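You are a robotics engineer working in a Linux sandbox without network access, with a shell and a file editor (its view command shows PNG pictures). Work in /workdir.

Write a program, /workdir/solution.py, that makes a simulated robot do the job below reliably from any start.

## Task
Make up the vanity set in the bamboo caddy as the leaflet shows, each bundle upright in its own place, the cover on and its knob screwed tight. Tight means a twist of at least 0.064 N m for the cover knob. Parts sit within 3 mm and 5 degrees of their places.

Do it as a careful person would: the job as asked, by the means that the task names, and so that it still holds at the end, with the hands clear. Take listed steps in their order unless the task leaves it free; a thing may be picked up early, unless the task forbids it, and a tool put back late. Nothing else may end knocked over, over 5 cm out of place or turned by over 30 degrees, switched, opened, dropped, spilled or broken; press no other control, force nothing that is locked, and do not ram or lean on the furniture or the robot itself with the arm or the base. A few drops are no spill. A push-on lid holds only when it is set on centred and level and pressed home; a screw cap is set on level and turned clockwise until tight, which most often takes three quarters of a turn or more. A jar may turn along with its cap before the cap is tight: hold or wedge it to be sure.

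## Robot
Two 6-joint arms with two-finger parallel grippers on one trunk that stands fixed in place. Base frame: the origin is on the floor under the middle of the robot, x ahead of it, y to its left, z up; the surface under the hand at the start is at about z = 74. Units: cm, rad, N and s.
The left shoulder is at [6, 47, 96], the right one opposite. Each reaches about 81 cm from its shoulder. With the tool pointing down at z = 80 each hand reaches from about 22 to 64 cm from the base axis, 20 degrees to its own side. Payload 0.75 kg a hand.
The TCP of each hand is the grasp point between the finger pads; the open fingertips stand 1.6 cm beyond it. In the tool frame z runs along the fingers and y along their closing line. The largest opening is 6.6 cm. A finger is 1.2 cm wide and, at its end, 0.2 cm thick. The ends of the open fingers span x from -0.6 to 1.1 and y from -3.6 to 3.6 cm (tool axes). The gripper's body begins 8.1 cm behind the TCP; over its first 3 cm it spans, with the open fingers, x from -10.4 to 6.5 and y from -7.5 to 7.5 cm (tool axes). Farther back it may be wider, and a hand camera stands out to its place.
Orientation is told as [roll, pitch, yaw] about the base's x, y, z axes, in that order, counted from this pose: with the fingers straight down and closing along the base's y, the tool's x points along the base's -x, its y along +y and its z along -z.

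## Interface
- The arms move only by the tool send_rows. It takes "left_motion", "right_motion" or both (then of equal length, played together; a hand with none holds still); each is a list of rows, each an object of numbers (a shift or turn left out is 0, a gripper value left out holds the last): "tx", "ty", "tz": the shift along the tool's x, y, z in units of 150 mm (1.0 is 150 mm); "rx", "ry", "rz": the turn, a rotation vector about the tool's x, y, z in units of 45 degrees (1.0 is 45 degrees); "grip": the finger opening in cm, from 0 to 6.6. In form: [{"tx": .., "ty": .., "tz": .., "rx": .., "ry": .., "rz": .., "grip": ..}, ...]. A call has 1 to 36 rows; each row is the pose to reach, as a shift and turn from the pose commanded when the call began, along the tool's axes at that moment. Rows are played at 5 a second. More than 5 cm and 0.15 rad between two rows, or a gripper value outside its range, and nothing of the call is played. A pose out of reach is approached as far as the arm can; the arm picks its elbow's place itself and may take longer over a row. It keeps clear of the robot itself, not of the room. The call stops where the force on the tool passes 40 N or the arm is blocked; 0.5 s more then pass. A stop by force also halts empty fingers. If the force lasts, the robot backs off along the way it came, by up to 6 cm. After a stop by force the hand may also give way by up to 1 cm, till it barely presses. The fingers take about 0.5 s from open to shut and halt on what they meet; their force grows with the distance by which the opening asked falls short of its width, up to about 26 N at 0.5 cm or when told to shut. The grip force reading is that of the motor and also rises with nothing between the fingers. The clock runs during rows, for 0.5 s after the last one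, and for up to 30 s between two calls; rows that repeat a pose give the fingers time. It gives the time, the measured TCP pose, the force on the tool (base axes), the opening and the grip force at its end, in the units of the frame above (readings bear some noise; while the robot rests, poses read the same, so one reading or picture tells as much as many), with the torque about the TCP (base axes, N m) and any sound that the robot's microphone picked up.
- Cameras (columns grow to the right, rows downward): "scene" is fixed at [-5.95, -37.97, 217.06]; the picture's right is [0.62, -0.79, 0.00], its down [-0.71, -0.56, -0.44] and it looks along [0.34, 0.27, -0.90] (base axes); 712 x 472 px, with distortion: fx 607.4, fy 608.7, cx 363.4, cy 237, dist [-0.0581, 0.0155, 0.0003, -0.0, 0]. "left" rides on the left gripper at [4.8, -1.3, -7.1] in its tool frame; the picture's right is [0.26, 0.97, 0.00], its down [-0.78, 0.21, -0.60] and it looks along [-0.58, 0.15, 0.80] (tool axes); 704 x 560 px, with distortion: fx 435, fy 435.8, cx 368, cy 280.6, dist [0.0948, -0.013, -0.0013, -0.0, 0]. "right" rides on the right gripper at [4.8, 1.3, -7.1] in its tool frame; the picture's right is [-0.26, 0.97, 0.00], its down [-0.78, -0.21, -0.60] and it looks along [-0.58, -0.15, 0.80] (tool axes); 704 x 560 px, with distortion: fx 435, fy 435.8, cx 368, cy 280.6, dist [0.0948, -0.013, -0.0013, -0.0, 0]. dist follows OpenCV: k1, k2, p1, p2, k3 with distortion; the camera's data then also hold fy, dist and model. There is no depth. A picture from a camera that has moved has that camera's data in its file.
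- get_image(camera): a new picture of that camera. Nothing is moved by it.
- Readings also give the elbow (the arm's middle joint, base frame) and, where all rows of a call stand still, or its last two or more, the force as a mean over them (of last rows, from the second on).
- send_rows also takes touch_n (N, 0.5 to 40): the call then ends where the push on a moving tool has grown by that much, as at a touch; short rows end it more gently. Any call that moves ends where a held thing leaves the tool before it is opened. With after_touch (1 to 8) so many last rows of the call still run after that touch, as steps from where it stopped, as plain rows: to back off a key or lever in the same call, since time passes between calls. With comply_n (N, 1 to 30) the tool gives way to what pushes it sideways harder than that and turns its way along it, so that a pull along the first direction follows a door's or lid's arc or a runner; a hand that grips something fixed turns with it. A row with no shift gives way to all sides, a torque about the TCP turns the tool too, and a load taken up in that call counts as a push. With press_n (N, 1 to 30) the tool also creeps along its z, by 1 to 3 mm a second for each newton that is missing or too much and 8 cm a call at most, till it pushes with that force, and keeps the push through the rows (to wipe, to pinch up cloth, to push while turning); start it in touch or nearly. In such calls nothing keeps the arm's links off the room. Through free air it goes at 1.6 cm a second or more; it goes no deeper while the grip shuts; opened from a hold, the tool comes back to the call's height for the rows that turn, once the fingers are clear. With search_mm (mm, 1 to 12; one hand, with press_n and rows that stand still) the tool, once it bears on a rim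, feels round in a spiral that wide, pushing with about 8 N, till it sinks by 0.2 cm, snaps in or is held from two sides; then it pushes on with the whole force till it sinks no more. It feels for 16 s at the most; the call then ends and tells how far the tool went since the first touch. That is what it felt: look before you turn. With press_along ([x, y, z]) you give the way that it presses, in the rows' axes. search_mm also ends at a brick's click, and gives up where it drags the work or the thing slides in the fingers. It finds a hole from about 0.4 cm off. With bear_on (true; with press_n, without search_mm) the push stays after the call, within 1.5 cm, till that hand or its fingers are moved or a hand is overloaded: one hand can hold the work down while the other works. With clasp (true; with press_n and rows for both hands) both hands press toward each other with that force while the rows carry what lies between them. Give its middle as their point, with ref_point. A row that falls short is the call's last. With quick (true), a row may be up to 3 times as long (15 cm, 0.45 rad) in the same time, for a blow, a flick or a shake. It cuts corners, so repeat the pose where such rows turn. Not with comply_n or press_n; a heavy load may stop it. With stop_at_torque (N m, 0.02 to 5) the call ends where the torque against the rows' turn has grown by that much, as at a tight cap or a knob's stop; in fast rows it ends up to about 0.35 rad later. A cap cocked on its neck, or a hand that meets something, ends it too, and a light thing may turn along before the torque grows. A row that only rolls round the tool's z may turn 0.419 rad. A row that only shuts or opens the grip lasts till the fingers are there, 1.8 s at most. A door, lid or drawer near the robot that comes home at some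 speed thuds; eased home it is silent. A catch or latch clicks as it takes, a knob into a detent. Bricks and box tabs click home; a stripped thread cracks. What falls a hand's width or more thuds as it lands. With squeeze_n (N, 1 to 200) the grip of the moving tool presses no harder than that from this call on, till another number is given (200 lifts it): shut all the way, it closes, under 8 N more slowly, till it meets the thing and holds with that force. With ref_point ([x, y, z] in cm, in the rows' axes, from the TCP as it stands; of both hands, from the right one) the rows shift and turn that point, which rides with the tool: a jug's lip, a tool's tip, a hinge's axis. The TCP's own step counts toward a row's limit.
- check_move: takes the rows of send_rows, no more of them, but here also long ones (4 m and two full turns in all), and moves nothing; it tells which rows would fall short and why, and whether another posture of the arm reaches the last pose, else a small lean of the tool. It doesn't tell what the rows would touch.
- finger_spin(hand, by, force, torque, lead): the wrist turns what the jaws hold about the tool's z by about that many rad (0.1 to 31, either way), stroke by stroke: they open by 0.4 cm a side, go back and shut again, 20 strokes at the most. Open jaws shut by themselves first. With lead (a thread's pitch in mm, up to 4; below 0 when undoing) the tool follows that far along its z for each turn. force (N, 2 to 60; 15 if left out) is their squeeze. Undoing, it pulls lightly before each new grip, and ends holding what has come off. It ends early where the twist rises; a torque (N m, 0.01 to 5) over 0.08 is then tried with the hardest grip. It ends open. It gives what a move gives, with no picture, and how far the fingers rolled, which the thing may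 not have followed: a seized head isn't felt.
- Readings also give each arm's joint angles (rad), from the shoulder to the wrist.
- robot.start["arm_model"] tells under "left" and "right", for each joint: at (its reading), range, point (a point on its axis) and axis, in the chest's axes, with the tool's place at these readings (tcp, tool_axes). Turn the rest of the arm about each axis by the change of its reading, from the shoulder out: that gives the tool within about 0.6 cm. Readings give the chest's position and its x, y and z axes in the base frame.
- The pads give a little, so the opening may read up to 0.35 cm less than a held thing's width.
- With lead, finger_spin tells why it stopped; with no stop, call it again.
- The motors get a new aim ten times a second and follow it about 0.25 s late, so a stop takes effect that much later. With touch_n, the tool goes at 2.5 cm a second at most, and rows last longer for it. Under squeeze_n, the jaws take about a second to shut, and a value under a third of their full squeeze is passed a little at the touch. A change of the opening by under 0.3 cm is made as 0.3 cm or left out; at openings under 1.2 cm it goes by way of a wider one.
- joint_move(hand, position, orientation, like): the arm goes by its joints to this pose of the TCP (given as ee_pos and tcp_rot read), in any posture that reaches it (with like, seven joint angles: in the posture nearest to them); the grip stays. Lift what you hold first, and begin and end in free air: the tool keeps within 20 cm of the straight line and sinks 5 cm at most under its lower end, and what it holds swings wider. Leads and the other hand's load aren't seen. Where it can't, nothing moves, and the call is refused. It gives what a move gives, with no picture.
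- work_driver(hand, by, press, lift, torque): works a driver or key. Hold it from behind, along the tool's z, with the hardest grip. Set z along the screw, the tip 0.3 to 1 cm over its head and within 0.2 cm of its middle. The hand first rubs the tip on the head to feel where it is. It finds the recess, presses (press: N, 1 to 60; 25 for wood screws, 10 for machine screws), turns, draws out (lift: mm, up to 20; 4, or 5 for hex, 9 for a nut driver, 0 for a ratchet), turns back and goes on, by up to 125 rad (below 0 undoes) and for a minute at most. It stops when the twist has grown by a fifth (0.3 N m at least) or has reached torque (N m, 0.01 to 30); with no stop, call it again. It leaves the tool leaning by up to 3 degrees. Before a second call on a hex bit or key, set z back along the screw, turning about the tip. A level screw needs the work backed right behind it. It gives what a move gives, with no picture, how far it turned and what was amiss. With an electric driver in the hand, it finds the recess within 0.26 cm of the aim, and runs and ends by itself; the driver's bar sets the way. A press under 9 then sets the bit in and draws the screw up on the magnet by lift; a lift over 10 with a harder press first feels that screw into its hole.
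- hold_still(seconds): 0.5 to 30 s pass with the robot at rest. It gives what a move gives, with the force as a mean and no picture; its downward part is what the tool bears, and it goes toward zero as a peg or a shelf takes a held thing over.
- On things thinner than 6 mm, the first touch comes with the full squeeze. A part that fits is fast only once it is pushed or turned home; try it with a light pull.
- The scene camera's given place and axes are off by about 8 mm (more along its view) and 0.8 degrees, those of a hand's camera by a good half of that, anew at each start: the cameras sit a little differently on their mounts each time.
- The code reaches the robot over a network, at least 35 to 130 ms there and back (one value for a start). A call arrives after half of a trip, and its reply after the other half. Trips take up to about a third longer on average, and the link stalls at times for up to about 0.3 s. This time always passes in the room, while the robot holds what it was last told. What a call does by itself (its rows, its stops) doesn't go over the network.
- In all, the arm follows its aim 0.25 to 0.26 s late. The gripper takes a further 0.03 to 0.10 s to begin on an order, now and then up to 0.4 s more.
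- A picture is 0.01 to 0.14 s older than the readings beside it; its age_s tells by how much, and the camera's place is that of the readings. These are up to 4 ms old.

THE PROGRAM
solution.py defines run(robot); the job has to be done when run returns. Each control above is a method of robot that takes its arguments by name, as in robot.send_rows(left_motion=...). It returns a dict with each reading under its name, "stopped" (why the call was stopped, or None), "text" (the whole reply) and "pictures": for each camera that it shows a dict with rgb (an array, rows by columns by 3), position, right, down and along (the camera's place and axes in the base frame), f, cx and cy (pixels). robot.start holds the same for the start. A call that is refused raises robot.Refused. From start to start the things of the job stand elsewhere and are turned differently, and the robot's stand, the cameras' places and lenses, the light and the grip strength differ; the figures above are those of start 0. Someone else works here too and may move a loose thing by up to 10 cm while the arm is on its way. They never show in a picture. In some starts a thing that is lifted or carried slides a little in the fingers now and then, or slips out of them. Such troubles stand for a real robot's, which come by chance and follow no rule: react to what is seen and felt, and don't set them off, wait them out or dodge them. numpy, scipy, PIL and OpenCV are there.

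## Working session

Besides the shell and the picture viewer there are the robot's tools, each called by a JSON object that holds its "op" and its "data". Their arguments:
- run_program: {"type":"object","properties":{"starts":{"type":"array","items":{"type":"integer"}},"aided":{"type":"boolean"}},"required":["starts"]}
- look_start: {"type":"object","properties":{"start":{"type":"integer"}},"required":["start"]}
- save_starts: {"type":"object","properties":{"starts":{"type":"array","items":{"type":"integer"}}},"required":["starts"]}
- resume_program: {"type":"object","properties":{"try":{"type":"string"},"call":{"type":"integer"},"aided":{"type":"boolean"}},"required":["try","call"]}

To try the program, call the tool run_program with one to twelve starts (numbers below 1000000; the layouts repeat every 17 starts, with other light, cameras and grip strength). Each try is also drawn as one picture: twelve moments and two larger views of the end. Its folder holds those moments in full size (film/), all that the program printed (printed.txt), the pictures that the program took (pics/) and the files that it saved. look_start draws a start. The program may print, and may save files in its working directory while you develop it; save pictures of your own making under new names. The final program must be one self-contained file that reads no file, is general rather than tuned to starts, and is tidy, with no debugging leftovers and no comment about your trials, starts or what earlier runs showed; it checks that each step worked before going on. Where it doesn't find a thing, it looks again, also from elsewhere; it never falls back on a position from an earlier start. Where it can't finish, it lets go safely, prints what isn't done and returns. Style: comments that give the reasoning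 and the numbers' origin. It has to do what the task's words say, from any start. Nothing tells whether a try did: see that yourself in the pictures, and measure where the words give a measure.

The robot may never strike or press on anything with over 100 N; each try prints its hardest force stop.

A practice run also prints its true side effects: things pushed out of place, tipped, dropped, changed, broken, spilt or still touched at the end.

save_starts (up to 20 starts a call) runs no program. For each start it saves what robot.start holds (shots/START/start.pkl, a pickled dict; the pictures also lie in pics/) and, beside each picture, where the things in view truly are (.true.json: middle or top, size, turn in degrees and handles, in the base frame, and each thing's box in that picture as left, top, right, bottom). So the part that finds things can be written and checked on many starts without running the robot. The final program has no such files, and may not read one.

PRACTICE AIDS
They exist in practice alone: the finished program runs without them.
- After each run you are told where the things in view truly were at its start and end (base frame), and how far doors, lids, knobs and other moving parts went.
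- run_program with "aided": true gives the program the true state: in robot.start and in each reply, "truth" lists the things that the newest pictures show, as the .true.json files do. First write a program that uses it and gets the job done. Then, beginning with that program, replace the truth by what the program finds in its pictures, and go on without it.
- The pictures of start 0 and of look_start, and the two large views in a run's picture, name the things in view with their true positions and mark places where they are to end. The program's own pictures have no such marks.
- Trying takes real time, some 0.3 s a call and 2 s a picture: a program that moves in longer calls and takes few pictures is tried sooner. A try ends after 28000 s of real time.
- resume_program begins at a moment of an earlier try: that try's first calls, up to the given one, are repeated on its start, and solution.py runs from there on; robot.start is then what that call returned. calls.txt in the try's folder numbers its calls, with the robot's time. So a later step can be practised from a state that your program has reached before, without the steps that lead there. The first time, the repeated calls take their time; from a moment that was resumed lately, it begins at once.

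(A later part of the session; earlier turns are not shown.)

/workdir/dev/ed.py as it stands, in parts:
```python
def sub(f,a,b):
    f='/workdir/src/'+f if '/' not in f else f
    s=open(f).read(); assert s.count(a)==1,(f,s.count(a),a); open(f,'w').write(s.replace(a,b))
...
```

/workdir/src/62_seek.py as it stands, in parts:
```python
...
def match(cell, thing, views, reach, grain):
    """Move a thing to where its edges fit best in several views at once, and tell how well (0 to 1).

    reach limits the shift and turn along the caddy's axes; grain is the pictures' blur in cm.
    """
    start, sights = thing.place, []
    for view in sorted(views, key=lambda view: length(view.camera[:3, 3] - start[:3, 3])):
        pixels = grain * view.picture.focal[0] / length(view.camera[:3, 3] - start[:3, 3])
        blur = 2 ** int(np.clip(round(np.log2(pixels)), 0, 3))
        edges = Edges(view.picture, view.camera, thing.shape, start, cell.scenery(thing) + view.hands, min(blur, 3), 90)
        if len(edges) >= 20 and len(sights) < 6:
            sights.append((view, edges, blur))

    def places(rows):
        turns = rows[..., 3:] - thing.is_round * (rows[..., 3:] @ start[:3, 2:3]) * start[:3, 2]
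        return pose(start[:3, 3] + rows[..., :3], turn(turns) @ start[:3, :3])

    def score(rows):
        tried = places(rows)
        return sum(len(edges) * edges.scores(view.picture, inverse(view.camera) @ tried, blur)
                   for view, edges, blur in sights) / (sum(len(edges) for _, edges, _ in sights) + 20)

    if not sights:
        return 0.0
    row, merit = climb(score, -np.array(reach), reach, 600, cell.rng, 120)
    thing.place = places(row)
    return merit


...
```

```bash
cd /workdir && cat src/80_skills.py; cat dev/aid.py dev/trace.py dev/build.py dev/ed.py
```

```text
# ---------------------------------------------------------------------------
# Taking a part, carrying it and setting it down.
# ---------------------------------------------------------------------------

SQUEEZE = {"divider": 14, "bundle": 10, "cover": 16, "knob": 10}  # N


class Jam(Trouble):
    """A held part did not go in; it is lifted and tried again."""


def held_spread(thing, slack):
    """The doubt about a held part: it can slide over the pads and swing about the line between them."""
    axes = adjoint(inverse(thing.held) @ pose(thing.grasp.pad))
    return axes @ spread_of(0.2 * slack, 0.06, 0.2 * slack, 0.03, 0.08 * slack, 0.03) @ axes.T


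def holds(arm, grasp):
    """Whether the fingers stand as far apart as the part is wide; their pads give by up to 0.35 cm."""
    return max(grasp.width - 0.5, 0.15) < arm.gap < grasp.width + 0.4


def watch(cell, thing, slack=0.4):
    """See how the held part sits in the hand, searching wider if it has slid."""
    arm = thing.holder
    if not holds(arm, thing.grasp):
        raise Trouble(f"the {thing.name} has slipped out")
    views = cell.looks(arm)
    for scale in (1, 4):
        if cell.fit(thing, views, held_spread(thing, scale * slack)):
            return
    raise Trouble(f"the {thing.name} is not seen in the hand")


def reach_for(cell, thing, arm, grasp):
    """Bring the open fingers around a part, making sure twice on the way that it is still there."""
    def hand(back):
        return thing.place @ grasp.tool @ pose((0, 0, -back))

    cell.park(cell.other(arm))
    cell.travel(arm, arm.model.angles(hand(HOVER)), grasp.opening)
    for back, slide in ((4.5, 0.25), (3.3, 0.12)):
        if not cell.fit(thing, [cell.look(arm)], resting_spread(thing.place, slide)):
            thing.lose()
            raise Trouble(f"the {thing.name} is not where it was")
        arm.line(hand(back), 1.2)
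    arm.aim(hand(3.3), grasp.pad, (grasp.opening - grasp.width) / 5)
    arm.line(hand(0), 0.9)
    if not arm.aim(hand(0), grasp.pad, 0.15) and length(carry(arm.tool, grasp.pad) - carry(hand(0), grasp.pad)) > 0.6:
        thing.lose()
        raise Trouble(f"the fingers do not get around the {thing.name}")


def take(cell, thing, move):
    arm, grasp = move.arm, move.grasp
    thing.place = move.start
    reach_for(cell, thing, arm, grasp)
    # The fingers centre the part between them.
    held = inverse(arm.tool) @ thing.place
    held[1, 3] -= carry(held @ grasp.tool, grasp.pad)[1]
    arm.grip(0, SQUEEZE[thing.kind])
    if not holds(arm, grasp):
        thing.lose()
        raise Trouble(f"the fingers missed the {thing.name}")
    thing.held, thing.grasp, thing.holder, arm.load = held, grasp, arm, thing
    arm.line(raised(arm.tool, rise_at(thing, thing.place)), 1.0)
    watch(cell, thing)


def bring(cell, thing, end, height):
    """Carry the held part to a height over its end, and see there how it sits in the hand."""
    cell.travel(thing.holder, thing.holder.model.angles(raised(end, height) @ inverse(thing.held)))
    if not cell.lookout:
        post_lookout(cell, thing, end)
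    watch(cell, thing, 1)


def line_up(thing, place, within):
    """Bring the held part's foot over its place."""
    thing.holder.aim(place @ inverse(thing.held), carry(thing.held, (0, 0, -thing.half[2])), within)


def steer(thing, place, step=1.0, free=False):
    thing.holder.line(place @ inverse(thing.held), step, free=free)


def lower(cell, thing, place, step, slack=0.35):
    """Lower the held part to a pose, and see that it got there."""
    steer(thing, place, step)
    watch(cell, thing)
    if thing.now()[2, 3] > place[2, 3] + slack:
        raise Jam(f"the {thing.name} does not go down")


def set_down(cell, thing, end):
    bring(cell, thing, end, 2.5)
    if thing.kind == "divider":
        line_up(thing, raised(end, 1.6), 0.08)
        lower(cell, thing, raised(end, 0.6), 0.4)
    else:
        line_up(thing, raised(end, 0.7), 0.5)
    lower(cell, thing, raised(end, -0.1), 0.4, 0.7)


def work_in(thing, place, force, sways):
    """Press the held part down, and sway it in ever wider figures of eight until it has sunk to a pose."""
    for sway in sways:
        x, y, _ = place[:3, 3] - thing.now()[:3, 3]
        shifts = [(x + sway * np.sin(a), y + 0.4 * sway * np.sin(2 * a), 0) for a in np.linspace(0, 2 * np.pi, 13)]
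        thing.holder.press((0, 0, -force), shifts if sway else shifts[:2])
        if thing.now()[2, 3] < place[2, 3] + 0.15:
            break


def insert_divider(cell, thing, goal):
    """The slots leave 0.7 mm a side, so one corner goes into its slot first and guides the other."""
    over = CADDY_RIM - CADDY_FLOOR
    bring(cell, thing, goal, over + 1.5)
    corner = np.array([goal[0, 3], -2.15, CADDY_RIM])

    def leaning(angle, y, z):
        return hinge(X, angle, corner + (0, y, z)) @ pose(-corner) @ raised(goal, over)

    line_up(thing, leaning(0.2, 0.28, 0.45), 0.12)
    watch(cell, thing)
    line_up(thing, leaning(0.2, 0.28, 0.45), 0.1)
    # At this lean the high corner meets the rim when the low one is 0.85 cm deep.
    lower(cell, thing, leaning(0.2, 0.2, -0.85), 0.4, 0.5)
    steer(thing, leaning(0.2, -0.3, -0.85), 0.4)
    steer(thing, leaning(0.08, -0.3, -1.0), 0.8)
    steer(thing, leaning(0, -0.15, -1.5), 0.6)
    if thing.now()[2, 3] > goal[2, 3] + over - 1.0:
        work_in(thing, raised(goal, over - 1.15), 4, (0.3, 0.6))
    lower(cell, thing, raised(goal, over - 1.6), 0.4, 0.7)
    steer(thing, raised(goal, -0.1), 0.5)
    work_in(thing, goal, 4, (0, 0.3))
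    watch(cell, thing)
    thing.holder.relax()
    if thing.now()[2, 3] > goal[2, 3] + 0.3:
        raise Jam(f"the {thing.name} sticks in its slots")


def insert_bundle(cell, thing, goal):
    """Its third of the caddy leaves 4 mm a side: it is lined up over the dividers, the rim and the floor."""
    bring(cell, thing, goal, 8.0)
    line_up(thing, raised(goal, 7.2), 0.15)
    lower(cell, thing, raised(goal, 4.2), 1.0, 0.7)
    line_up(thing, raised(goal, 4.0), 0.12)
    lower(cell, thing, raised(goal, 0.5), 0.8, 0.7)
    line_up(thing, raised(goal, 0.35), 0.07)
    lower(cell, thing, raised(goal, -0.1), 0.5)


def seat_cover(cell, thing, goal):
    """The cover fits the caddy's lip closely. Pressed lightly and swayed, it finds its way down the lip's bevel."""
    arm = thing.holder
    bring(cell, thing, goal, 6.3)
    line_up(thing, raised(goal, 5.6), 0.15)
    lower(cell, thing, raised(goal, 1.7), 0.8, 0.7)
    line_up(thing, raised(goal, 1.4), 0.1)
    steer(thing, goal, 0.4)
    work_in(thing, goal, 5, (0, 0.4, 0.7, 1.0))
    watch(cell, thing)
    arm.relax()
    if thing.now()[2, 3] > goal[2, 3] + 0.3:
        raise Jam("the cover stays on the caddy's lip")


def start_knob(cell, thing, goal):
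    """Set the knob on the stud, where its thread begins."""
    bring(cell, thing, goal, THREAD + 1.6)
    line_up(thing, raised(goal, THREAD + 0.8), 0.07)
    watch(cell, thing)
    line_up(thing, raised(goal, THREAD + 0.7), 0.07)
    steer(thing, raised(goal, THREAD - 0.3), 0.3)
    thing.holder.press((0, 0, -3))
    watch(cell, thing)
    thing.holder.relax()
    if not on_stud(thing, thing.now()):
        raise Jam("the knob does not go on the stud")


def on_stud(knob, place):
    off = place[:3, 3] - knob.goal[:3, 3]
    return length(off[:2]) < 0.4 and abs(off[2] - THREAD / 2) < THREAD / 2 + 0.22 and place[2, 2] > 0.98


def let_go(cell, thing, end):
    """Open the hand, draw it back and see where the part has come to rest."""
    arm = thing.holder
    place = pose((*thing.now()[:2, 3], end[2, 3]), end[:3, :3])
    thing.place, thing.holder, arm.load = place, None, None
    arm.grip(thing.grasp.opening)
    arm.line(arm.tool @ pose((0, 0, -HOVER)), 1.0)
    if not cell.fit(thing, cell.looks(arm), resting_spread(place, 0.2, rise=0.08, tilt=0.02)):
        thing.lose()


def put(cell, thing, move):
    """Set the held part down at the move's end, with up to three tries."""
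    skills = {"divider": insert_divider, "bundle": insert_bundle, "cover": seat_cover, "knob": start_knob}
    for attempt in range(3):
        try:
            (skills[thing.kind] if move.final else set_down)(cell, thing, move.end)
            break
        except Jam as jam:
            print(jam)
            lift = move.end[2, 3] + rise_at(thing, move.end) - thing.now()[2, 3]
            thing.holder.line(raised(thing.holder.tool, max(lift, 1)), 0.8)
            if attempt == 2:
                raise
    let_go(cell, thing, raised(move.end, THREAD * (move.final and thing.kind == "knob")))


# ---------------------------------------------------------------------------
# Screwing the knob on. It lies too far out for the hand to stand upright over
# it, so the leaning hand swings around it, lets go and swings back.
# ---------------------------------------------------------------------------

def best_stroke(cell):
    """The arm, the grasp and the two headings between which the hand swings best around the knob."""
    knob, options = cell.knob, []
    headings, blocks = np.radians(np.arange(-180, 360, 10)), cell.blocks(knob)
    for arm, grasp in product(cell.arms, [g for g in knob.grasps if not g.cost and g.tool[2, 2] < -0.7]):
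        path = arm.model.angles(hinge(Z, headings, knob.goal[:3, 3]) @ grasp.tool)
        good = (cramp(path) < 0.8) & (cell.room(arm, path, blocks, grasp.opening, alone=True)[1] > 1.5)
        first = 0
        for i in range(1, len(path)):
            if not (good[i - 1] and good[i]) or np.abs(path[i] - path[i - 1]).max() > 0.5:
                first = i
            elif i - first <= 15:
                merit = headings[i] - headings[first] - 2 * np.arccos(-grasp.tool[2, 2]) - cramp(path[first:i + 1]).mean()
                options.append((merit, arm, grasp, headings[first], headings[i]))
    if not options:
        raise Trouble("no arm can turn the knob")
    return max(options, key=lambda option: option[0])[1:]


def screw_knob(cell):
    """Turn the knob clockwise until it stops, and once more with a firmer grip."""
    knob = cell.knob
    arm, grasp, low, high = best_stroke(cell)
    middle = (low + high) / 2

    def hand(heading):
        return hinge(Z, heading, knob.place[:3, 3]) @ grasp.tool

    def heading():
        return middle + turn_of(arm.tool[:3, :3] @ hand(middle)[:3, :3].T)[2]

    def swing_to(end, step, **options):
        arm.follow(arm.model.angles(hand(np.linspace(heading(), end, 30))), step, **options)

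    def stroke(start, end, step, squeeze, torque):
        """Grip at one heading, turn to another and let go. Tells whether the torque stopped it."""
        swing_to(start, 4.4)
        arm.aim(hand(start), within=0.15)
        arm.grip(0, squeeze)
        if not holds(arm, grasp):
            knob.lose()
            raise Trouble("the fingers missed the knob")
        try:
            swing_to(end, step, free=False, stop_at_torque=torque)
            stopped = False
        except Trouble:
            stopped = True
        turns = (start - heading()) / (2 * np.pi)
        cell.turns += turns
        knob.place[2, 3] = max(knob.goal[2, 3], knob.place[2, 3] - PITCH * turns)
        arm.relax()
        arm.grip(grasp.width + 0.85)
        return stopped

    knob.place = hinge(Z, high, knob.place[:3, 3])
    reach_for(cell, knob, arm, grasp)
    knob.place[:2, 3] = (knob.place[:2, 3] + knob.goal[:2, 3]) / 2
    # Both stops lie above the 0.064 N m asked for, and the pads carry 0.009 N m for each N of squeeze.
    firm = False
    while not firm and cell.turns < THREAD / PITCH + 2:
        firm = stroke(high, low, 4.0, 12, 0.08) and stroke(middle + 0.3, middle - 0.3, 2.0, 18, 0.12)
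    arm.line(arm.tool @ pose((0, 0, -HOVER)), 1.0)
    seen = cell.fit(knob, cell.looks(arm), resting_spread(knob.place, 0.08, rise=0.3))
    cell.tight = firm and seen and knob.place[2, 3] < knob.goal[2, 3] + 0.2
    if not cell.tight:
        cell.turns = 0
        knob.lose()
        raise Trouble("the knob has not come tight")
import pickle, time
np.set_printoptions(linewidth=200,suppress=True,precision=2)
NAMES={'pink swabs':'pink','pad stack':'blue','black swabs':'black','cover':'clear','knob':'knob'}
def overlay(view,fits,name,s=1):
    pic=view.picture; im=(255*(pic.rgb/255.)**.8).astype(np.uint8)
    for f in fits:
        if f is None or not f.count: continue
        for p,g in zip(f.found.pixels,f.good):
            x,y=np.round(p).astype(int); im[y:y+2,x:x+2]=(0,255,0) if g else (255,0,0)
    cv2.imwrite(name+'.jpg',im[...,::-1])
def keep(c,view,tag):
    c.shots.append(dict(tag=tag,side=view.arm and view.arm.side,rgb=view.picture.rgb.astype(np.uint8),lens=(view.picture.focal,view.picture.centre,view.picture.dist),camera=view.camera,spread=view.spread,
       tools=[h[1] for h in view.hands],gaps=[a.gap for a in c.arms],leaflet=c.leaflet,held={t.name:t.holder and t.held for t in c.things},qs=[a.q for a in c.arms],mount=view.arm and view.arm.model.mount,things={t.name:t.now() for t in c.things}))
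class Spy:
    """Wraps the robot: counts calls, keeps the last truth."""
    def __init__(s,robot,n=0): s.r=robot; s.n=n; s.start=robot.start; s.Refused=robot.Refused; s.truth=robot.start.get('truth'); s.last=robot.start
    def __getattr__(s,k):
        f=getattr(s.r,k)
        def g(**kw):
            o=f(**kw); s.n+=1; s.last=o if 'time' in o else s.last
            if k=='get_image': s.truth=o.get('truth')
            else:
                for w in ('sound','heard','thud','click','crack'):
                    if w in o.get('text',''): log('   SOUND',[l for l in o['text'].splitlines() if w in l]); break
            return o
        return g
def save(c,name):
    d=dict(n=c.robot.n,base=getattr(c,'base',None),leaflet=c.leaflet,scene=c.scene_camera,turns=c.turns,arms=[dict(model=dict(a.model.__dict__),fr=dict(a.friction.__dict__),command=a.command) for a in c.arms],
        things=[dict(place=t.place,last=t.last,grasp=t.grasp and tuple(t.grasp),held=t.held,holder=t.holder and c.arms.index(t.holder)) for t in c.things])
    pickle.dump(d,open(name+'.ck','wb'))
def load(robot,path):
    d=pickle.load(open('/workdir/runs/'+path+'.ck','rb')); robot.n=d['n']; c=Cell(robot); c.base=d['base']; c.leaflet=d['leaflet']; c.scene_camera=d.get('scene'); c.turns=d.get('turns',0); c.shots=[]
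    for a,e in zip(c.arms,d['arms']):
        a.model=Calibration(np.eye(4),np.eye(4)); a.model.__dict__.update(e['model']); a.friction.__dict__.update(e['fr'] if e['fr']['state'].ndim==1 else {}); a.command=e['command']
    for t,e in zip(c.things,d['things']):
        t.place,t.last,t.held,t.grasp=e['place'],e.get('last'),e['held'],e.get('grasp') and Grasp(*e['grasp']); t.holder=None if e['holder'] is None else c.arms[e['holder']]
        if t.holder: t.holder.load=t
    return c
def show(P):
    return f"{P[:3,3]} tilt({np.degrees(P[0,2]*np.sign(P[2,2])):.1f},{np.degrees(P[1,2]*np.sign(P[2,2])):.1f}) yaw {(np.degrees(np.arctan2(P[1,1],P[0,1])))%180-90:.1f}"
def true_of(c,t):
    T=[u for u in (c.robot.truth or []) if NAMES.get(t.name,'divider') in u['name']]
    if not T: return 'no truth'
    u=min(T,key=lambda u:length(carry(c.base,u['centre'])-t.now()[:3,3]))
    return f"true {carry(c.base,u['centre'])-(0,0,.5*(t is c.cover))} tilt {u['tilt']} yaw {u['yaw']+np.degrees(np.arctan2(c.base[1,0],c.base[0,0])):.0f}"
LOG=[None]
def log(*a):
    if LOG[0] is None: LOG[0]=open('log.txt','w')
    LOG[0].write(' '.join(map(str,a))+'\n'); LOG[0].flush()
RESUME=None; MAXREC=1; R=[0]
def traced():
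    G=globals(); k=[0]; fit0=Cell.fit; send0=Arm.send; print0=print
    def fit(c,t,vs,spread):
        P=t.now(); H=t.held; ok=fit0(c,t,vs,spread); f=c.last_fit; k[0]+=1; nm=f'v{k[0]:03d}'; c.shots=[]
        for i,v in enumerate(vs): overlay(v,[v.board,f.fits[i]],nm+'ab'[i]); keep(c,v,nm); c.shots[-1]['things'][t.name]=P; c.shots[-1].update(H=H,prior=spread,name=t.name)
        pickle.dump(c.shots,open(nm+'.pk','wb'))
        log(f'{nm} #{c.robot.n} {t.name[:5]} {"ok" if ok else "MISS"}{c.all_fits.index(f)}',*[f'B{v.board.support:.1f} T{g.count}/{g.support:.2f}' for v,g in zip(vs,f.fits)],*['S%.2f'%s for s in f.studs],f'd{length(f.twist[:3]):.2f}/{57*length(f.twist[3:]):.0f} {show(t.now())} |',true_of(c,t) if c.robot.truth else '')
        return ok
    def send(a,commands,grip=None,**kw):
        try: send0(a,commands,grip,**kw)
        finally:
            r=a.reply; log(f"     #{a.robot.n} {a.side[0]} n{len(commands)} q2 {a.q[2]:.2f} lag{((a.q-a.command)*1000).round().astype(int)} F{np.array(r[a.side+'_force']).round()} M{r[a.side+'_wrist_torque'][2]} gap {a.gap:.2f}",'' if not a.model else show(a.load.now()) if a.load else carry(a.tool,PAD),r['stopped'] or '')
    Cell.fit=fit; Arm.send=send
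    def wrap(name,after=None):
        f=G[name]
        def g(c,*a,**kw):
            t=a[0] if a and isinstance(a[0],Thing) else None
            if name=='recover':
                R[0]+=1
                if R[0]>MAXREC: raise KeyboardInterrupt
            if name=='advance': save(c,f'at{c.robot.n}')
            log('==',name,t.name if t else '',f'#{c.robot.n} t{c.robot.last["time"]:.0f}'); r=f(c,*a,**kw)
            if after: log('  ->',after(c,t,r,*a))
            return r
        G[name]=g
    def desc(c,t,m,*a):
        if m is None: return 'NONE'
        return f'{m.arm.side} {m.cost:.1f} w{m.grasp.width} '+' '.join(f"{np.degrees(np.arccos(-P[2,2])):.0f}{'u' if P[2,0]>0 else 'd'}" for P in (m.start@m.grasp.tool,m.end@m.grasp.tool))+(' goal' if m.final else ' stop '+show(m.end))
    def loc(c,t,r,_,views,*a):
        if not r or t.last is not None or t is c.cover:
            c.shots=[]; [keep(c,v,'seek') for v in views]; pickle.dump(c.shots,open(f'seek{c.robot.n}.pk','wb')); c.shots=[]
        return f'{t.merit:.2f} '+(show(t.place) if r else 'LOST')
    for n in ('advance','take','put','let_go','recover','seek','insert_divider','insert_bundle','seat_cover','start_knob','set_down'): wrap(n)
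    wrap('plan',desc); wrap('locate',loc); wrap('screw_knob',lambda c,*a:f'turns {c.turns:.2f}')
    wrap('best_stroke',lambda c,t,r:f'{r[0].side} lean {np.degrees(np.arccos(-r[1].tool[2,2])):.0f} span {np.degrees(r[3]-r[2]):.0f}')
    def say(*a): log('!!',*a); print0(*a)
    G['print']=say
run0=run
def run(robot):
    global Cell,survey
    traced(); t0=time.time(); Cell0=Cell; spy=Spy(robot)
    c=load(spy,RESUME) if RESUME else Cell(spy); c.shots=[]; Cell=lambda r:c
    if RESUME: survey=lambda c:None
    else:
        s0=survey
        def survey(c):
            r=s0(c); T=robot.start.get('truth')
            if T: cad=[t for t in T if 'caddy' in t['name']][0]; c.base=inverse(hinge(Z,np.radians(cad['yaw']),[*cad['centre'][:2],74.9]))
    try: run0(spy)
    except KeyboardInterrupt: print("ABORT")
    print(f'calls {spy.n} robot {spy.last["time"]:.0f}s real {time.time()-t0:.0f}s')
import sys,glob
s=''.join(open(f).read() for f in sorted(glob.glob('/workdir/src/*.py')))
for f in sys.argv[1:]: s+='\n\n'+open(f).read()
compile(s,'solution.py','exec'); open('/workdir/solution.py','w').write(s); print(len(s.splitlines()),'lines')
def sub(f,a,b):
    f='/workdir/src/'+f if '/' not in f else f
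    s=open(f).read(); assert s.count(a)==1,(f,s.count(a),a); open(f,'w').write(s.replace(a,b))
def cut(f,a,b,new=''):
    f='/workdir/src/'+f if '/' not in f else f
    s=open(f).read(); i=s.index(a); j=s.index(b,i) if b else len(s); open(f,'w').write(s[:i]+new+s[j:])
```

```bash
cd /workdir; cat dev/cmp.py dev/plan_test.py dev/sh.py; cat /tmp/c.py /tmp/d.py
```

```text
import sys,pickle,glob,json; import numpy as np
G={}; exec(compile(''.join(open(f).read() for f in sorted(glob.glob('/workdir/src/*.py')))+open('/workdir/dev/aid.py').read(),'src','exec'),G); globals().update(G)
def pic_of(s):
    f,c,d=s['lens']; return Picture(dict(rgb=s['rgb'],f=f[0],fy=f[1],cx=c[0],cy=c[1],dist=d,right=[1,0,0],down=[0,1,0],along=[0,0,1],position=[0,0,0]))
def shots(run): return pickle.load(open(glob.glob(f'/workdir/runs/{run}*/shots.pkl')[0],'rb'))
def render(pic,cam,things):
    u,v=np.meshgrid(np.arange(pic.size[0]),np.arange(pic.size[1])); r=pic.rays(np.stack([u,v],-1).reshape(-1,2))@cam[:3,:3].T
    d,m,n,l,o=trace(things,cam[:3,3],r); return shade(m,n,l).reshape(*u.shape,3).astype(np.uint8)
def wire(im,pic,cam,shape,place,col=(255,0,0),k=1,o=(0,0),solids=None):
    for s in (solids or shape.solids):
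        for a,b,*_ in s.edges:
            P=carry(inverse(cam)@place,np.linspace(s.points[a],s.points[b],16)); P=P[P[:,2]>1]
            if len(P)>1: cv2.polylines(im,[np.round(((pic.project(P)-o+.5)*k-.5)*16).astype(np.int32)],False,col,1,cv2.LINE_AA,4)
def sheet(ims,cols,out='/tmp/s.png',scale=1):
    ims=[cv2.resize(np.clip(i,0,255).astype(np.uint8),None,fx=scale,fy=scale,interpolation=cv2.INTER_AREA) for i in ims]
    h=max(i.shape[0] for i in ims); w=max(i.shape[1] for i in ims); W=np.zeros((h*((len(ims)+cols-1)//cols),w*cols,3),np.uint8)
    for k,i in enumerate(ims): W[k//cols*h:k//cols*h+i.shape[0],k%cols*w:k%cols*w+i.shape[1]]=i if i.ndim==3 else i[...,None]
    cv2.imwrite(out,W[...,::-1])
def stretch(im,lo=2,hi=98):
    im=cv2.GaussianBlur(im.astype(np.float32),(0,0),.8); a,b=np.percentile(im,[lo,hi]); return np.clip((im-a)/(b-a)*255,0,255).astype(np.uint8)
class NoRobot:
    start=pickle.load(open('/workdir/shots/3/start.pkl','rb'))
def cell_of(s):
    c=Cell(NoRobot)
    for t in c.things: t.place=s['things'][t.name]
    v=View(pic_of(s),s['camera'],s['spread'],[(hand_shape(g),t) for g,t in zip(s['gaps'],s['tools'])]); v.arm=None
    return c,v
def marks(v,fits):
    im=v.picture.rgb.copy()
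    for f in fits:
        if f.count:
            for p,g in zip(f.found.pixels,f.good): x,y=np.round(p).astype(int); im[y:y+2,x:x+2]=(0,255,0) if g else (255,0,0)
    return im
def surveyed(st):
    d=sorted(glob.glob(f'/workdir/runs/01[678]_start{st}/shots.pkl'))[-1]; S=pickle.load(open(d,'rb'))
    class R: start=pickle.load(open(f'/workdir/shots/{st}/start.pkl','rb'))
    c=load(R,d.split('runs/')[1].replace('shots.pkl','surveyed')); V=[]
    for s in S:
        v=View(pic_of(s),s['camera'],s['spread'],[(hand_shape(g),t) for g,t in zip(s['gaps'],s['tools'])]); v.arm=s['side'] and c.arms[s['side']=='right']; v.gaps=s['gaps']; V.append(v)
    T=json.load(open(f'/workdir/shots/{st}/pics/000_scene.true.json'))['things']; cad=[t for t in T if 'caddy' in t['name']][0]
    B=inverse(hinge(Z,np.radians(cad['yaw']),[*cad['centre'][:2],74.9])); truth={}
    for t in c.things[2:]:
        u=[u for u in T if NAMES[t.name] in u['name']][0]
        truth[t.name]=B@hinge(Z,np.radians(u['yaw']),np.array(u['centre'])-(0,0,.5*(t is c.cover)))@(hinge(X,np.radians(u['tilt'])) if t is c.cover else hinge(Y,np.radians(u['tilt'])))
    return c,V,truth
def found(st):
    class R: start=pickle.load(open(f'/workdir/shots/{st}/start.pkl','rb'))
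    d=sorted(glob.glob(f'/workdir/runs/01[678]_start{st}/shots.pkl'))[-1]
    c=load(R,d.split('runs/')[1].replace('shots.pkl','surveyed'))
    for t,p in zip(c.things,pickle.load(open(f'/workdir/shots/{st}/found.pkl','rb'))['places']): t.place=p
    for a in c.arms: a.q=a.park
    return c
def replay(run,nm):
    s=pickle.load(open(glob.glob(f'/workdir/runs/{run}*/{nm}.pk')[0],'rb')); c,v=cell_of(s); c.leaflet=s['leaflet']; return c,v,s
import sys,time; sys.path.insert(0,'/workdir/dev')
from cmp import *
def desc(m):
    out=f'{m.arm.side[0]}{m.cost:.1f}'+('S' if m.grasp.width<1 else '')
    for P in (m.start@m.grasp.tool,m.end@m.grasp.tool):
        out+=f" {np.degrees(np.arccos(-P[2,2])):.0f}{'u' if P[2,0]>0 else 'd'}"
    return out+('' if m.final else ' @%.0f,%.0f%s>'%(*m.end[:2,3],'L' if abs(m.end[2,2])<.5 else ''))
for st in map(int,sys.argv[1:]):
    c=found(st); t0=time.time(); s=f'{st:2d}'
    for t in c.things:
        s+=' | '
        for k in range(4):
            u,m,_=next_move(c,t)
            s+=(u.name[:5]+":")*(u is not t)+desc(m); u.place=m.end
            if m.final: break
        t.place=t.goal
    print(s,'[%.0fs]'%(time.time()-t0),flush=True)
import sys,cv2,numpy as np,glob
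d=sys.argv[1]; names=sys.argv[2:]; ims=[]
for n in names:
    for f in sorted(glob.glob(f'/workdir/runs/{d}*/{n}*')): ims.append(cv2.imread(f))
cols=2 if len(ims)<=4 else 3 if len(ims)<=9 else 4
s=min(1,1500/cols/ims[0].shape[1]); ims=[cv2.resize(i,None,fx=s,fy=s,interpolation=cv2.INTER_AREA) for i in ims]
h=max(i.shape[0] for i in ims); w=max(i.shape[1] for i in ims); W=np.zeros((h*((len(ims)+cols-1)//cols),w*cols,3),np.uint8)
for k,i in enumerate(ims): W[k//cols*h:k//cols*h+i.shape[0],k%cols*w:k%cols*w+i.shape[1]]=i
cv2.imwrite('/tmp/s.png',W)
import sys; sys.path.insert(0,'/workdir/dev')
from cmp import *
for st in map(int,sys.argv[1:]):
    c,V,T=surveyed(st); out=f'{st:2d}'
    for t in c.bundles+[c.knob,c.cover]:
        ok=locate(c,t,V); P=t.place; k=0 if t is c.cover else 2
        out+=f' | {t.merit:.2f} '+(f'{P[0,3]:.0f},{P[1,3]:.0f},{P[2,3]:.2f} e{length(P[:3,3]-T[t.name][:3,3]):.1f} t{np.degrees(np.arccos(np.clip(P[2,2],-1,1))):.0f}'+(f' y{np.degrees(np.arctan2(P[1,k],P[0,k]))%180:.0f}' if abs(P[2,k])<.7 else '') if ok else 'LOST')
    print(out,flush=True)
    pickle.dump(dict(places=[t.place for t in c.things]),open(f'/workdir/shots/{st}/found.pkl','wb'))
import sys; sys.path.insert(0,'/workdir/dev')
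from cmp import *
for st in map(int,sys.argv[1:]):
    c,V,T=surveyed(st); out=f'{st:2d}'
    for t in c.dividers: t.place=None
    for t in c.dividers+c.bundles[2:]:
        ok=locate(c,t,V); out+=f' | {t.merit:.2f} '+(show(t.place) if ok else 'LOST')
    print(out,flush=True)
```

```bash
cd /workdir && export OMP_NUM_THREADS=1 OPENBLAS_NUM_THREADS=1 && PYTHONPATH=dev python3 - <<'E'
from ed import *
sub('62_seek.py','if len(edges) >= 20 and','if len(edges) >= 10 and')
E
time python3 /tmp/c.py 16 3 8; python3 dev/build.py dev/aid.py dev/trace.py
```

```text
16 | 0.43 -14,4,3.75 e0.1 t0 | 0.54 -14,14,3.45 e0.1 t0 | 0.42 -16,-10,3.75 e0.1 t0 | 0.27 LOST | 0.54 5,16,2.90 e0.1 t0 y6
 3 | 0.36 -12,-12,3.75 e0.1 t0 | 0.54 -16,15,3.45 e0.1 t0 | 0.31 -17,4,3.75 e0.1 t0 | 0.27 LOST | 0.57 0,10,2.90 e0.1 t0 y180
 8 | 0.38 -11,-20,0.92 e0.1 t90 y89 | 0.39 -34,11,0.92 e0.1 t90 y2 | 0.33 4,-9,3.75 e0.1 t0 | 0.50 18,-1,1.30 e0.1 t0 | 0.61 28,12,2.43 e0.3 t9 y83
2237 lines
real	1m4.694s
user	1m4.244s
sys	0m0.512s
```

{"op": "run_program", "data": {"starts": [3,9], "aided": true}}

```text
start 3: the program ran to its end; ended at 914 s after 442 calls; force stops 0; side effects: none; picture: runs/022_start3/film.png
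truly, at the start (base frame, cm): divider middle [49.2, -13.7, 78.5], turned -87.0 degrees; divider middle [49.6, -19.7, 78.5], turned -87.0 degrees; pink swab bundle middle [30.6, 12.2, 78.6], turned 175.0 degrees; blue banded pad stack middle [57.4, 17.7, 78.3], turned 51.0 degrees; black swab bundle middle [46.4, 17.7, 78.6], turned -122.0 degrees; clear cover middle [53.9, 1.6, 78.3], turned -87.0 degrees; cover knob middle [31.9, -15.0, 76.2], turned 95.0 degrees; bamboo caddy middle [43.4, 1.0, 76.9], turned -87.0 degrees; vanity set kitting board middle [44.4, 1.0, 75.2], turned -87.0 degrees
truly, at the end (base frame, cm): divider middle [43.3, 3.5, 78.8], turned -87.0 degrees; divider middle [43.6, -1.5, 78.8], turned -87.0 degrees; pink swab bundle middle [43.3, 5.9, 79.2], turned 51.0 degrees; blue banded pad stack middle [43.5, 1.1, 78.9], turned -32.0 degrees; black swab bundle middle [43.7, -4.0, 79.2], turned 108.0 degrees; clear cover middle [43.4, 1.0, 81.5], turned -87.0 degrees; cover knob middle [43.4, 1.0, 85.2], turned 147.0 degrees
The vanity set is made up.
calls 442 robot 914s real 1906s

start 9: the program ran to its end; ended at 353 s after 172 calls; force stops 0; side effects: vanity pink is still touched; picture: runs/022_start9/film.png
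truly, at the start (base frame, cm): divider middle [55.9, -20.7, 78.5], turned -91.0 degrees; divider middle [55.8, -26.7, 78.5], turned -91.0 degrees; pink swab bundle middle [42.0, 1.2, 78.6], turned -118.0 degrees; blue banded pad stack middle [62.8, 12.1, 78.3], turned -87.0 degrees; black swab bundle middle [54.2, 20.5, 78.6], turned -91.0 degrees; clear cover middle [61.0, -9.5, 78.3], turned 99.0 degrees; cover knob middle [45.5, -17.3, 76.2], turned 13.0 degrees; bamboo caddy middle [51.2, -5.6, 76.9], turned -91.0 degrees; vanity set kitting board middle [52.2, -5.7, 75.2], turned -91.0 degrees
truly, at the end (base frame, cm): divider middle [51.1, -8.2, 78.8], turned -91.0 degrees; divider middle [51.2, -3.2, 78.8], turned -91.0 degrees; pink swab bundle middle [41.7, 0.7, 81.7], turned -119.0 degrees; blue banded pad stack middle [62.8, 12.1, 78.3], turned -87.0 degrees; black swab bundle middle [54.2, 20.5, 78.6], turned -91.0 degrees; clear cover middle [61.0, -9.5, 78.3], turned 99.0 degrees; cover knob middle [45.5, -17.3, 76.2], turned 13.0 degrees; bamboo caddy middle [51.2, -5.7, 76.9], turned -91.0 degrees; vanity set kitting board middle [52.2, -5.7, 75.2], turned -91.0 degrees
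the left divider does not go down
the pink swabs is not seen in the hand
the pink swabs is not seen in the hand
ABORT
calls 172 robot 353s real 714s
```

```bash
cd /workdir && grep -v '^     #' runs/022_start3/log.txt | cut -c1-190
```

```text
== locate left divider #36 t92
  -> 0.48 [15.    4.97  3.6 ] tilt(0.0,0.0) yaw -0.1
== locate right divider #36 t92
  -> 0.39 [20.95  5.    3.61] tilt(0.8,-0.1) yaw 0.8
== locate pink swabs #36 t92
  -> 0.35 [-11.94 -12.21   3.75] tilt(-0.0,0.0) yaw -86.9
== locate pad stack #36 t92
  -> 0.49 [-15.88  14.86   3.45] tilt(-0.0,0.0) yaw 67.8
== locate black swabs #36 t92
  -> 0.31 [-16.51   3.92   3.75] tilt(-0.0,0.0) yaw -23.7
== locate knob #36 t92
  -> 0.46 [ 15.32 -12.41   1.3 ] tilt(-0.0,0.0) yaw -35.1
== locate cover #36 t92
  -> 0.51 [-0.06 10.43  2.9 ] tilt(-0.0,-0.0) yaw -0.2
== advance left divider #36 t92
== plan left divider #36 t92
  -> right 1.3 w4.3 30u 30u goal
== take left divider #36 t92
v001 #38 left  ok0 B0.9 T99/0.83 d0.03/0 [14.99  5.    3.58] tilt(0.0,-0.1) yaw 0.1 | true [14.98  5.02  3.6 ] tilt 0 yaw 0
v002 #40 left  ok0 B0.9 T108/0.69 d0.02/0 [15.    5.    3.57] tilt(-0.1,-0.1) yaw 0.0 | true [14.98  5.02  3.6 ] tilt 0 yaw 0
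v003 #49 left  ok1 B0.9 T106/0.83 d0.13/3 [14.87  5.18  6.7 ] tilt(2.7,-1.5) yaw -0.2 | true [14.99  5.22  6.7 ] tilt 0 yaw 0
== plan left divider #49 t141
  -> right 1.0 w4.3 30u 27u goal
== put left divider #49 t141
== insert_divider left divider #49 t141
v004 #53 left  ok2 B0.8 T106/0.75 B0.8 T89/0.63 d0.49/4 [-2.18  0.18  8.45] tilt(-4.4,-0.9) yaw -0.6 | true [-2.3   0.12  8.5 ] tilt 3 yaw 0
v005 #57 left  ok2 B0.8 T104/0.80 B0.7 T110/0.69 d0.05/1 [-2.45 -0.45  8.  ] tilt(-0.3,-10.9) yaw 0.1 | true [-2.63 -0.46  8.1 ] tilt 10 yaw 1
v006 #60 left  ok0 B0.8 T97/0.68 B0.8 T104/0.71 d0.08/1 [-2.54 -0.41  6.87] tilt(0.0,-10.5) yaw -0.3 | true [-2.63 -0.46  7.  ] tilt 10 yaw 0
v007 #66 left  ok2 B0.8 T96/0.72 B0.7 T85/0.59 d0.02/1 [-2.58  0.01  5.83] tilt(-0.0,-0.7) yaw 0.0 | true [-2.6   0.14  5.9 ] tilt 0 yaw 0
v008 #70 left  ok1 B0.8 T36/0.67 B0.7 T65/0.69 d0.10/2 [-2.46 -0.14  3.81] tilt(0.8,0.3) yaw 0.7 | true [-2.41 -0.07  3.9 ] tilt 0 yaw 1
== let_go left divider #71 t171
v009 #75 left  ok0 B0.8 T68/0.57 B0.8 T82/0.78 d0.15/1 [-2.53 -0.07  3.87] tilt(-0.4,-0.1) yaw 0.6 | true [-2.51 -0.07  3.9 ] tilt 0 yaw 1
== advance right divider #75 t175
== plan right divider #75 t175
  -> right 0.8 w4.3 21u 20u goal
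== take right divider #75 t175
v010 #78 right ok1 B0.9 T62/0.84 d0.26/1 [21.22  4.99  3.6 ] tilt(0.8,-0.1) yaw 0.0 | true [21.    5.11  3.6 ] tilt 0 yaw 0
v011 #80 right ok1 B0.8 T105/0.48 d0.25/1 [21.47  4.98  3.6 ] tilt(-0.1,-0.1) yaw -0.2 | true [21.    5.11  3.6 ] tilt 0 yaw 0
v012 #86 right MISS1 B0.7 T97/0.38 d0.36/4 [21.24  5.08  6.43] tilt(-0.0,-0.1) yaw -0.1 | true [20.9   5.21  6.5 ] tilt 1 yaw 0
v013 #86 right ok1 B0.7 T94/0.81 d0.46/3 [20.79  5.15  6.33] tilt(1.4,-2.2) yaw 0.6 | true [20.9   5.21  6.5 ] tilt 1 yaw 0
== plan right divider #86 t194
  -> right 0.6 w4.3 20u 19u goal
== put right divider #86 t194
== insert_divider right divider #86 t194
v014 #90 right ok0 B0.8 T92/0.74 B0.7 T95/0.55 d0.12/3 [ 2.5  -0.02  9.14] tilt(-1.8,1.9) yaw -1.0 | true [ 2.5  -0.03  9.2 ] tilt 3 yaw 0
v015 #97 right ok2 B0.8 T95/0.49 B0.7 T96/0.58 d0.03/1 [ 2.59 -0.38  8.03] tilt(0.2,-11.0) yaw 0.2 | true [ 2.59 -0.34  8.1 ] tilt 11 yaw 0
v016 #100 right ok2 B0.8 T92/0.42 B0.7 T91/0.60 d0.00/0 [ 2.49 -0.34  6.98] tilt(0.0,-11.3) yaw 0.2 | true [ 2.49 -0.33  7.1 ] tilt 11 yaw 0
v017 #106 right ok0 B0.8 T69/0.70 B0.7 T85/0.49 d0.03/0 [2.49 0.   5.76] tilt(-0.4,0.1) yaw -0.0 | true [ 2.5  -0.03  5.9 ] tilt 0 yaw 0
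v018 #110 right ok0 B0.8 T37/0.84 B0.7 T60/0.50 d0.08/1 [2.57 0.05 3.84] tilt(0.1,0.5) yaw 0.2 | true [2.61 0.06 3.9 ] tilt 0 yaw 1
== let_go right divider #111 t226
v019 #115 right ok2 B0.9 T67/0.75 B0.8 T50/0.74 d0.03/1 [2.57 0.02 3.88] tilt(-0.7,0.3) yaw 0.4 | true [2.61 0.06 3.9 ] tilt 0 yaw 1
== advance pink swabs #115 t231
== plan pink swabs #115 t231
  -> left 0.1 w3.7 10d 10d goal
== take pink swabs #115 t231
v020 #118 pink  ok0 B0.9 T318/0.48 d0.04/0 [-11.9  -12.21   3.75] tilt(0.1,0.1) yaw -57.2 | true [-11.85 -12.2    3.7 ] tilt 0 yaw 262
v021 #120 pink  ok0 B0.8 T305/0.47 d0.03/1 [-11.92 -12.23   3.76] tilt(0.0,0.1) yaw -56.7 | true [-11.85 -12.2    3.7 ] tilt 0 yaw 262
v022 #126 pink  MISS1 B0.7 T306/0.36 d0.05/1 [-11.85 -12.05   6.79] tilt(-0.1,0.1) yaw -56.5 | true [-11.75 -12.1    6.9 ] tilt 0 yaw 262
v023 #126 pink  ok1 B0.7 T294/0.40 d0.23/1 [-11.81 -12.13   7.  ] tilt(1.2,-0.2) yaw -56.7 | true [-11.75 -12.1    6.9 ] tilt 0 yaw 262
== plan pink swabs #126 t253
  -> left 0.1 w3.7 10d 9d goal
== put pink swabs #126 t253
== insert_bundle pink swabs #126 t253
v024 #130 pink  ok1 B0.7 T203/0.55 B0.9 T296/0.40 d0.06/1 [-4.92  0.02 12.36] tilt(0.8,0.7) yaw 0.4 | true [-4.9   0.06 12.3 ] tilt 1 yaw 139
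v025 #138 pink  ok1 B0.7 T172/0.62 B0.9 T296/0.39 d0.04/0 [-5.    0.16  8.84] tilt(0.3,0.3) yaw 0.2 | true [-5.    0.06  8.8 ] tilt 0 yaw 139
v026 #142 pink  ok0 B0.7 T96/0.65 B0.8 T288/0.49 d0.01/0 [-5.04  0.15  5.03] tilt(0.1,-0.1) yaw -0.2 | true [-5.    0.16  5.1 ] tilt 1 yaw 139
v027 #148 pink  ok2 B0.7 T285/0.48 B0.8 T65/0.42 d0.02/0 [-4.87  0.08  4.34] tilt(0.0,-0.2) yaw -0.2 | true [-4.9   0.06  4.4 ] tilt 0 yaw 139
== let_go pink swabs #148 t286
v028 #152 pink  ok2 B0.7 T313/0.46 B0.9 T135/0.59 d0.07/1 [-4.92  0.1   4.4 ] tilt(-0.2,-0.6) yaw 0.0 | true [-4.9   0.06  4.3 ] tilt 0 yaw 139
== advance pad stack #152 t291
== plan pad stack #152 t291
  -> left 0.7 w3.7 20d 20d goal
== take pad stack #152 t291
v029 #155 pad s ok0 B1.0 T169/0.85 d0.04/1 [-15.88  14.88   3.41] tilt(-0.1,-0.1) yaw 82.2 | true [-15.94  14.85   3.4 ] tilt 0 yaw 138
v030 #157 pad s ok0 B1.0 T171/0.79 d0.03/1 [-15.9   14.89   3.4 ] tilt(-0.1,0.2) yaw 82.9 | true [-15.94  14.85   3.4 ] tilt 0 yaw 138
v031 #164 pad s ok1 B1.0 T163/0.61 d0.05/2 [-15.87  14.79   6.18] tilt(0.5,-0.8) yaw 83.0 | true [-15.84  14.85   6.2 ] tilt 0 yaw 139
== plan pad stack #164 t315
  -> left 0.3 w3.7 19d 18d goal
== put pad stack #164 t315
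== insert_bundle pad stack #164 t315
v032 #168 pad s ok2 B0.8 T183/0.57 B0.8 T154/0.86 d0.22/1 [-0.18  0.39 11.9 ] tilt(0.9,0.9) yaw 0.7 | true [-0.18  0.41 11.9 ] tilt 2 yaw 56
v033 #176 pad s ok2 B0.7 T170/0.69 B0.9 T124/0.80 d0.04/1 [-0.05  0.1   8.38] tilt(-0.4,-0.5) yaw 0.9 | true [0.01 0.1  8.4 ] tilt 1 yaw 56
v034 #180 pad s ok1 B0.7 T55/0.55 B0.9 T92/0.63 d0.06/1 [0.15 0.03 4.78] tilt(-0.2,0.6) yaw -0.8 | true [ 0.1  -0.01  4.8 ] tilt 1 yaw 55
v035 #184 pad s ok0 B0.7 T49/0.59 B0.9 T64/0.67 d0.02/0 [-0.03  0.09  4.01] tilt(-0.3,-0.2) yaw 0.7 | true [0.01 0.1  4.1 ] tilt 1 yaw 56
== let_go pad stack #184 t343
v036 #188 pad s ok0 B0.8 T77/0.84 B0.9 T97/0.85 d0.14/0 [-0.14  0.07  3.98] tilt(-0.0,-0.4) yaw 0.2 | true [-0.09  0.11  4.  ] tilt 0 yaw 56
== advance black swabs #188 t348
== plan black swabs #188 t348
  -> left 1.6 w3.7 30d 30d goal
== take black swabs #188 t348
v037 #191 black ok0 B0.7 T218/0.56 d0.07/1 [-16.55   3.87   3.74] tilt(0.0,0.0) yaw -52.5 | true [-16.52   3.87   3.7 ] tilt 0 yaw -35
v038 #193 black ok0 B0.5 T252/0.57 d0.01/1 [-16.55   3.87   3.73] tilt(0.0,0.0) yaw -51.5 | true [-16.52   3.87   3.7 ] tilt 0 yaw -35
v039 #200 black ok0 B0.6 T265/0.42 d0.06/1 [-16.52   3.88   6.58] tilt(-0.0,0.5) yaw -50.7 | true [-16.52   3.87   6.6 ] tilt 1 yaw -35
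== plan black swabs #200 t372
  -> left 1.1 w3.7 29d 30d goal
== put black swabs #200 t372
== insert_bundle black swabs #200 t372
v040 #205 black ok0 B0.7 T255/0.60 B1.0 T278/0.44 d0.03/1 [ 4.97  0.24 12.55] tilt(1.4,-0.3) yaw 0.0 | true [ 5.02  0.24 12.6 ] tilt 0 yaw 196
v041 #211 black ok2 B0.7 T265/0.48 B0.8 T233/0.52 d0.03/1 [5.04 0.09 8.75] tilt(-0.7,-0.1) yaw 0.5 | true [5.01 0.14 8.8 ] tilt 1 yaw 196
v042 #219 black ok0 B0.7 T161/0.45 B0.6 T146/0.43 d0.03/0 [4.99 0.06 4.82] tilt(0.3,-0.0) yaw 0.1 | true [5.01 0.04 4.8 ] tilt 0 yaw 196
v043 #222 black ok1 B0.7 T139/0.43 B0.6 T126/0.48 d0.03/1 [5.03 0.08 4.34] tilt(0.3,-0.0) yaw -0.6 | true [5.11 0.13 4.4 ] tilt 1 yaw 196
== let_go black swabs #222 t406
v044 #226 black ok0 B0.7 T179/0.46 B0.9 T145/0.54 d0.08/1 [5.09 0.14 4.33] tilt(0.3,-0.4) yaw 0.2 | true [5.11 0.13 4.3 ] tilt 0 yaw 196
== advance cover #226 t411
== plan cover #226 t411
  -> left 2.6 w5.8 38u 38u goal
== take cover #226 t411
v045 #230 cover ok0 B0.8 T111/0.98 S0.69 d0.05/0 [-0.04 10.48  2.91] tilt(0.1,0.0) yaw -0.1 | true [-0.05 10.52  2.9 ] tilt 0 yaw 0
v046 #232 cover ok0 B0.8 T113/0.99 S0.58 d0.01/0 [-0.05 10.48  2.92] tilt(0.2,0.0) yaw -0.1 | true [-0.05 10.52  2.9 ] tilt 0 yaw 0
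v047 #238 cover ok0 B0.7 T61/0.98 S0.71 d0.05/0 [ 0.09 10.67  5.6 ] tilt(0.1,-0.1) yaw -0.1 | true [ 0.06 10.61  5.5 ] tilt 0 yaw 0
== plan cover #238 t438
  -> left 0.7 w5.8 38u 38u goal
== put cover #238 t438
== seat_cover cover #238 t438
v048 #242 cover ok0 B0.7 T170/0.81 B0.4 T61/0.90 S0.57 S0.34 d0.01/0 [ 0.11  0.06 12.16] tilt(0.1,-0.2) yaw 0.1 | true [ 0.2   0.09 12.1 ] tilt 0 yaw 0
v049 #250 cover ok0 B0.7 T153/0.75 B0.4 T61/0.97 S0.55 S0.33 d0.02/0 [-0.08  0.12  7.96] tilt(0.0,-0.3) yaw 0.2 | true [-0.09  0.11  7.8 ] tilt 0 yaw 0
v050 #255 cover ok0 B0.7 T158/0.72 B0.2 T61/1.00 S0.37 S0.43 d0.03/1 [-0.03 -0.05  6.19] tilt(0.1,-0.3) yaw -0.3 | true [-0.1   0.01  6.1 ] tilt 0 yaw 0
== let_go cover #256 t461
v051 #260 cover ok0 B0.7 T210/0.75 B0.2 T114/0.96 S0.26 S0.37 d0.11/1 [-0.18 -0.04  6.06] tilt(0.6,-0.3) yaw 0.1 | true [-0.1   0.01  6.1 ] tilt 0 yaw 0
== advance knob #260 t465
== plan knob #260 t465
  -> right 0.5 w2.75 20d 20d goal
== take knob #260 t465
v052 #263 knob ok0 B0.9 T174/0.85 d0.04/0 [ 15.28 -12.41   1.3 ] tilt(0.0,0.1) yaw 84.6 | true [ 15.38 -12.32   1.3 ] tilt 0 yaw 182
v053 #265 knob ok0 B0.8 T181/0.86 d0.02/0 [ 15.28 -12.4    1.29] tilt(0.1,0.1) yaw 84.8 | true [ 15.38 -12.32   1.3 ] tilt 0 yaw 182
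v054 #276 knob ok0 B0.8 T179/0.74 d0.08/1 [ 15.15 -12.42   4.27] tilt(0.8,0.5) yaw 85.0 | true [ 15.18 -12.31   4.3 ] tilt 1 yaw 183
== plan knob #276 t492
  -> right 0.2 w2.75 20d 21d goal
== put knob #276 t492
== start_knob knob #276 t492
v055 #280 knob ok2 B0.8 T180/0.63 B0.6 T112/0.81 d0.00/1 [ 0.12  0.03 12.84] tilt(-0.4,0.2) yaw -44.6 | true [ 0.1  -0.01 12.8 ] tilt 0 yaw 233
v056 #287 knob ok0 B0.8 T108/0.83 B0.5 T179/0.65 d0.01/1 [ 0.12 -0.09 11.46] tilt(0.3,-0.5) yaw -44.7 | true [ 0.1  -0.01 11.5 ] tilt 1 yaw 232
v057 #292 knob ok0 B0.8 T106/0.75 B0.5 T179/0.65 d0.02/1 [-0.04  0.05 10.96] tilt(0.2,0.2) yaw -44.6 | true [-0.09  0.11 10.9 ] tilt 0 yaw 234
== let_go knob #293 t515
v058 #297 knob ok0 B0.8 T143/0.81 B0.6 T192/0.79 d0.11/0 [-0.01 -0.   10.92] tilt(0.1,0.0) yaw -45.4 | true [ 0.   0.  10.9] tilt 0 yaw 235
== advance knob #297 t520
== screw_knob  #297 t520
== best_stroke  #297 t520
  -> left lean 20 span 130
v059 #300 knob ok0 B0.5 T197/0.80 d0.04/1 [-0.05  0.01 10.93] tilt(-0.0,0.1) yaw -79.5 | true [ 0.   0.  10.9] tilt 0 yaw 235
v060 #302 knob ok0 B0.5 T190/0.82 d0.04/0 [-0.01  0.   10.94] tilt(-0.2,0.3) yaw -79.0 | true [ 0.   0.  10.9] tilt 0 yaw 235
v061 #441 knob ok0 B0.8 T200/0.76 d0.09/0 [-0.08  0.01 10.34] tilt(-0.1,0.4) yaw -79.1 | true [ 0.   0.  10.3] tilt 0 yaw 234
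  -> turns 6.61
!! The vanity set is made up.
!! calls 442 robot 914s real 1906s
```

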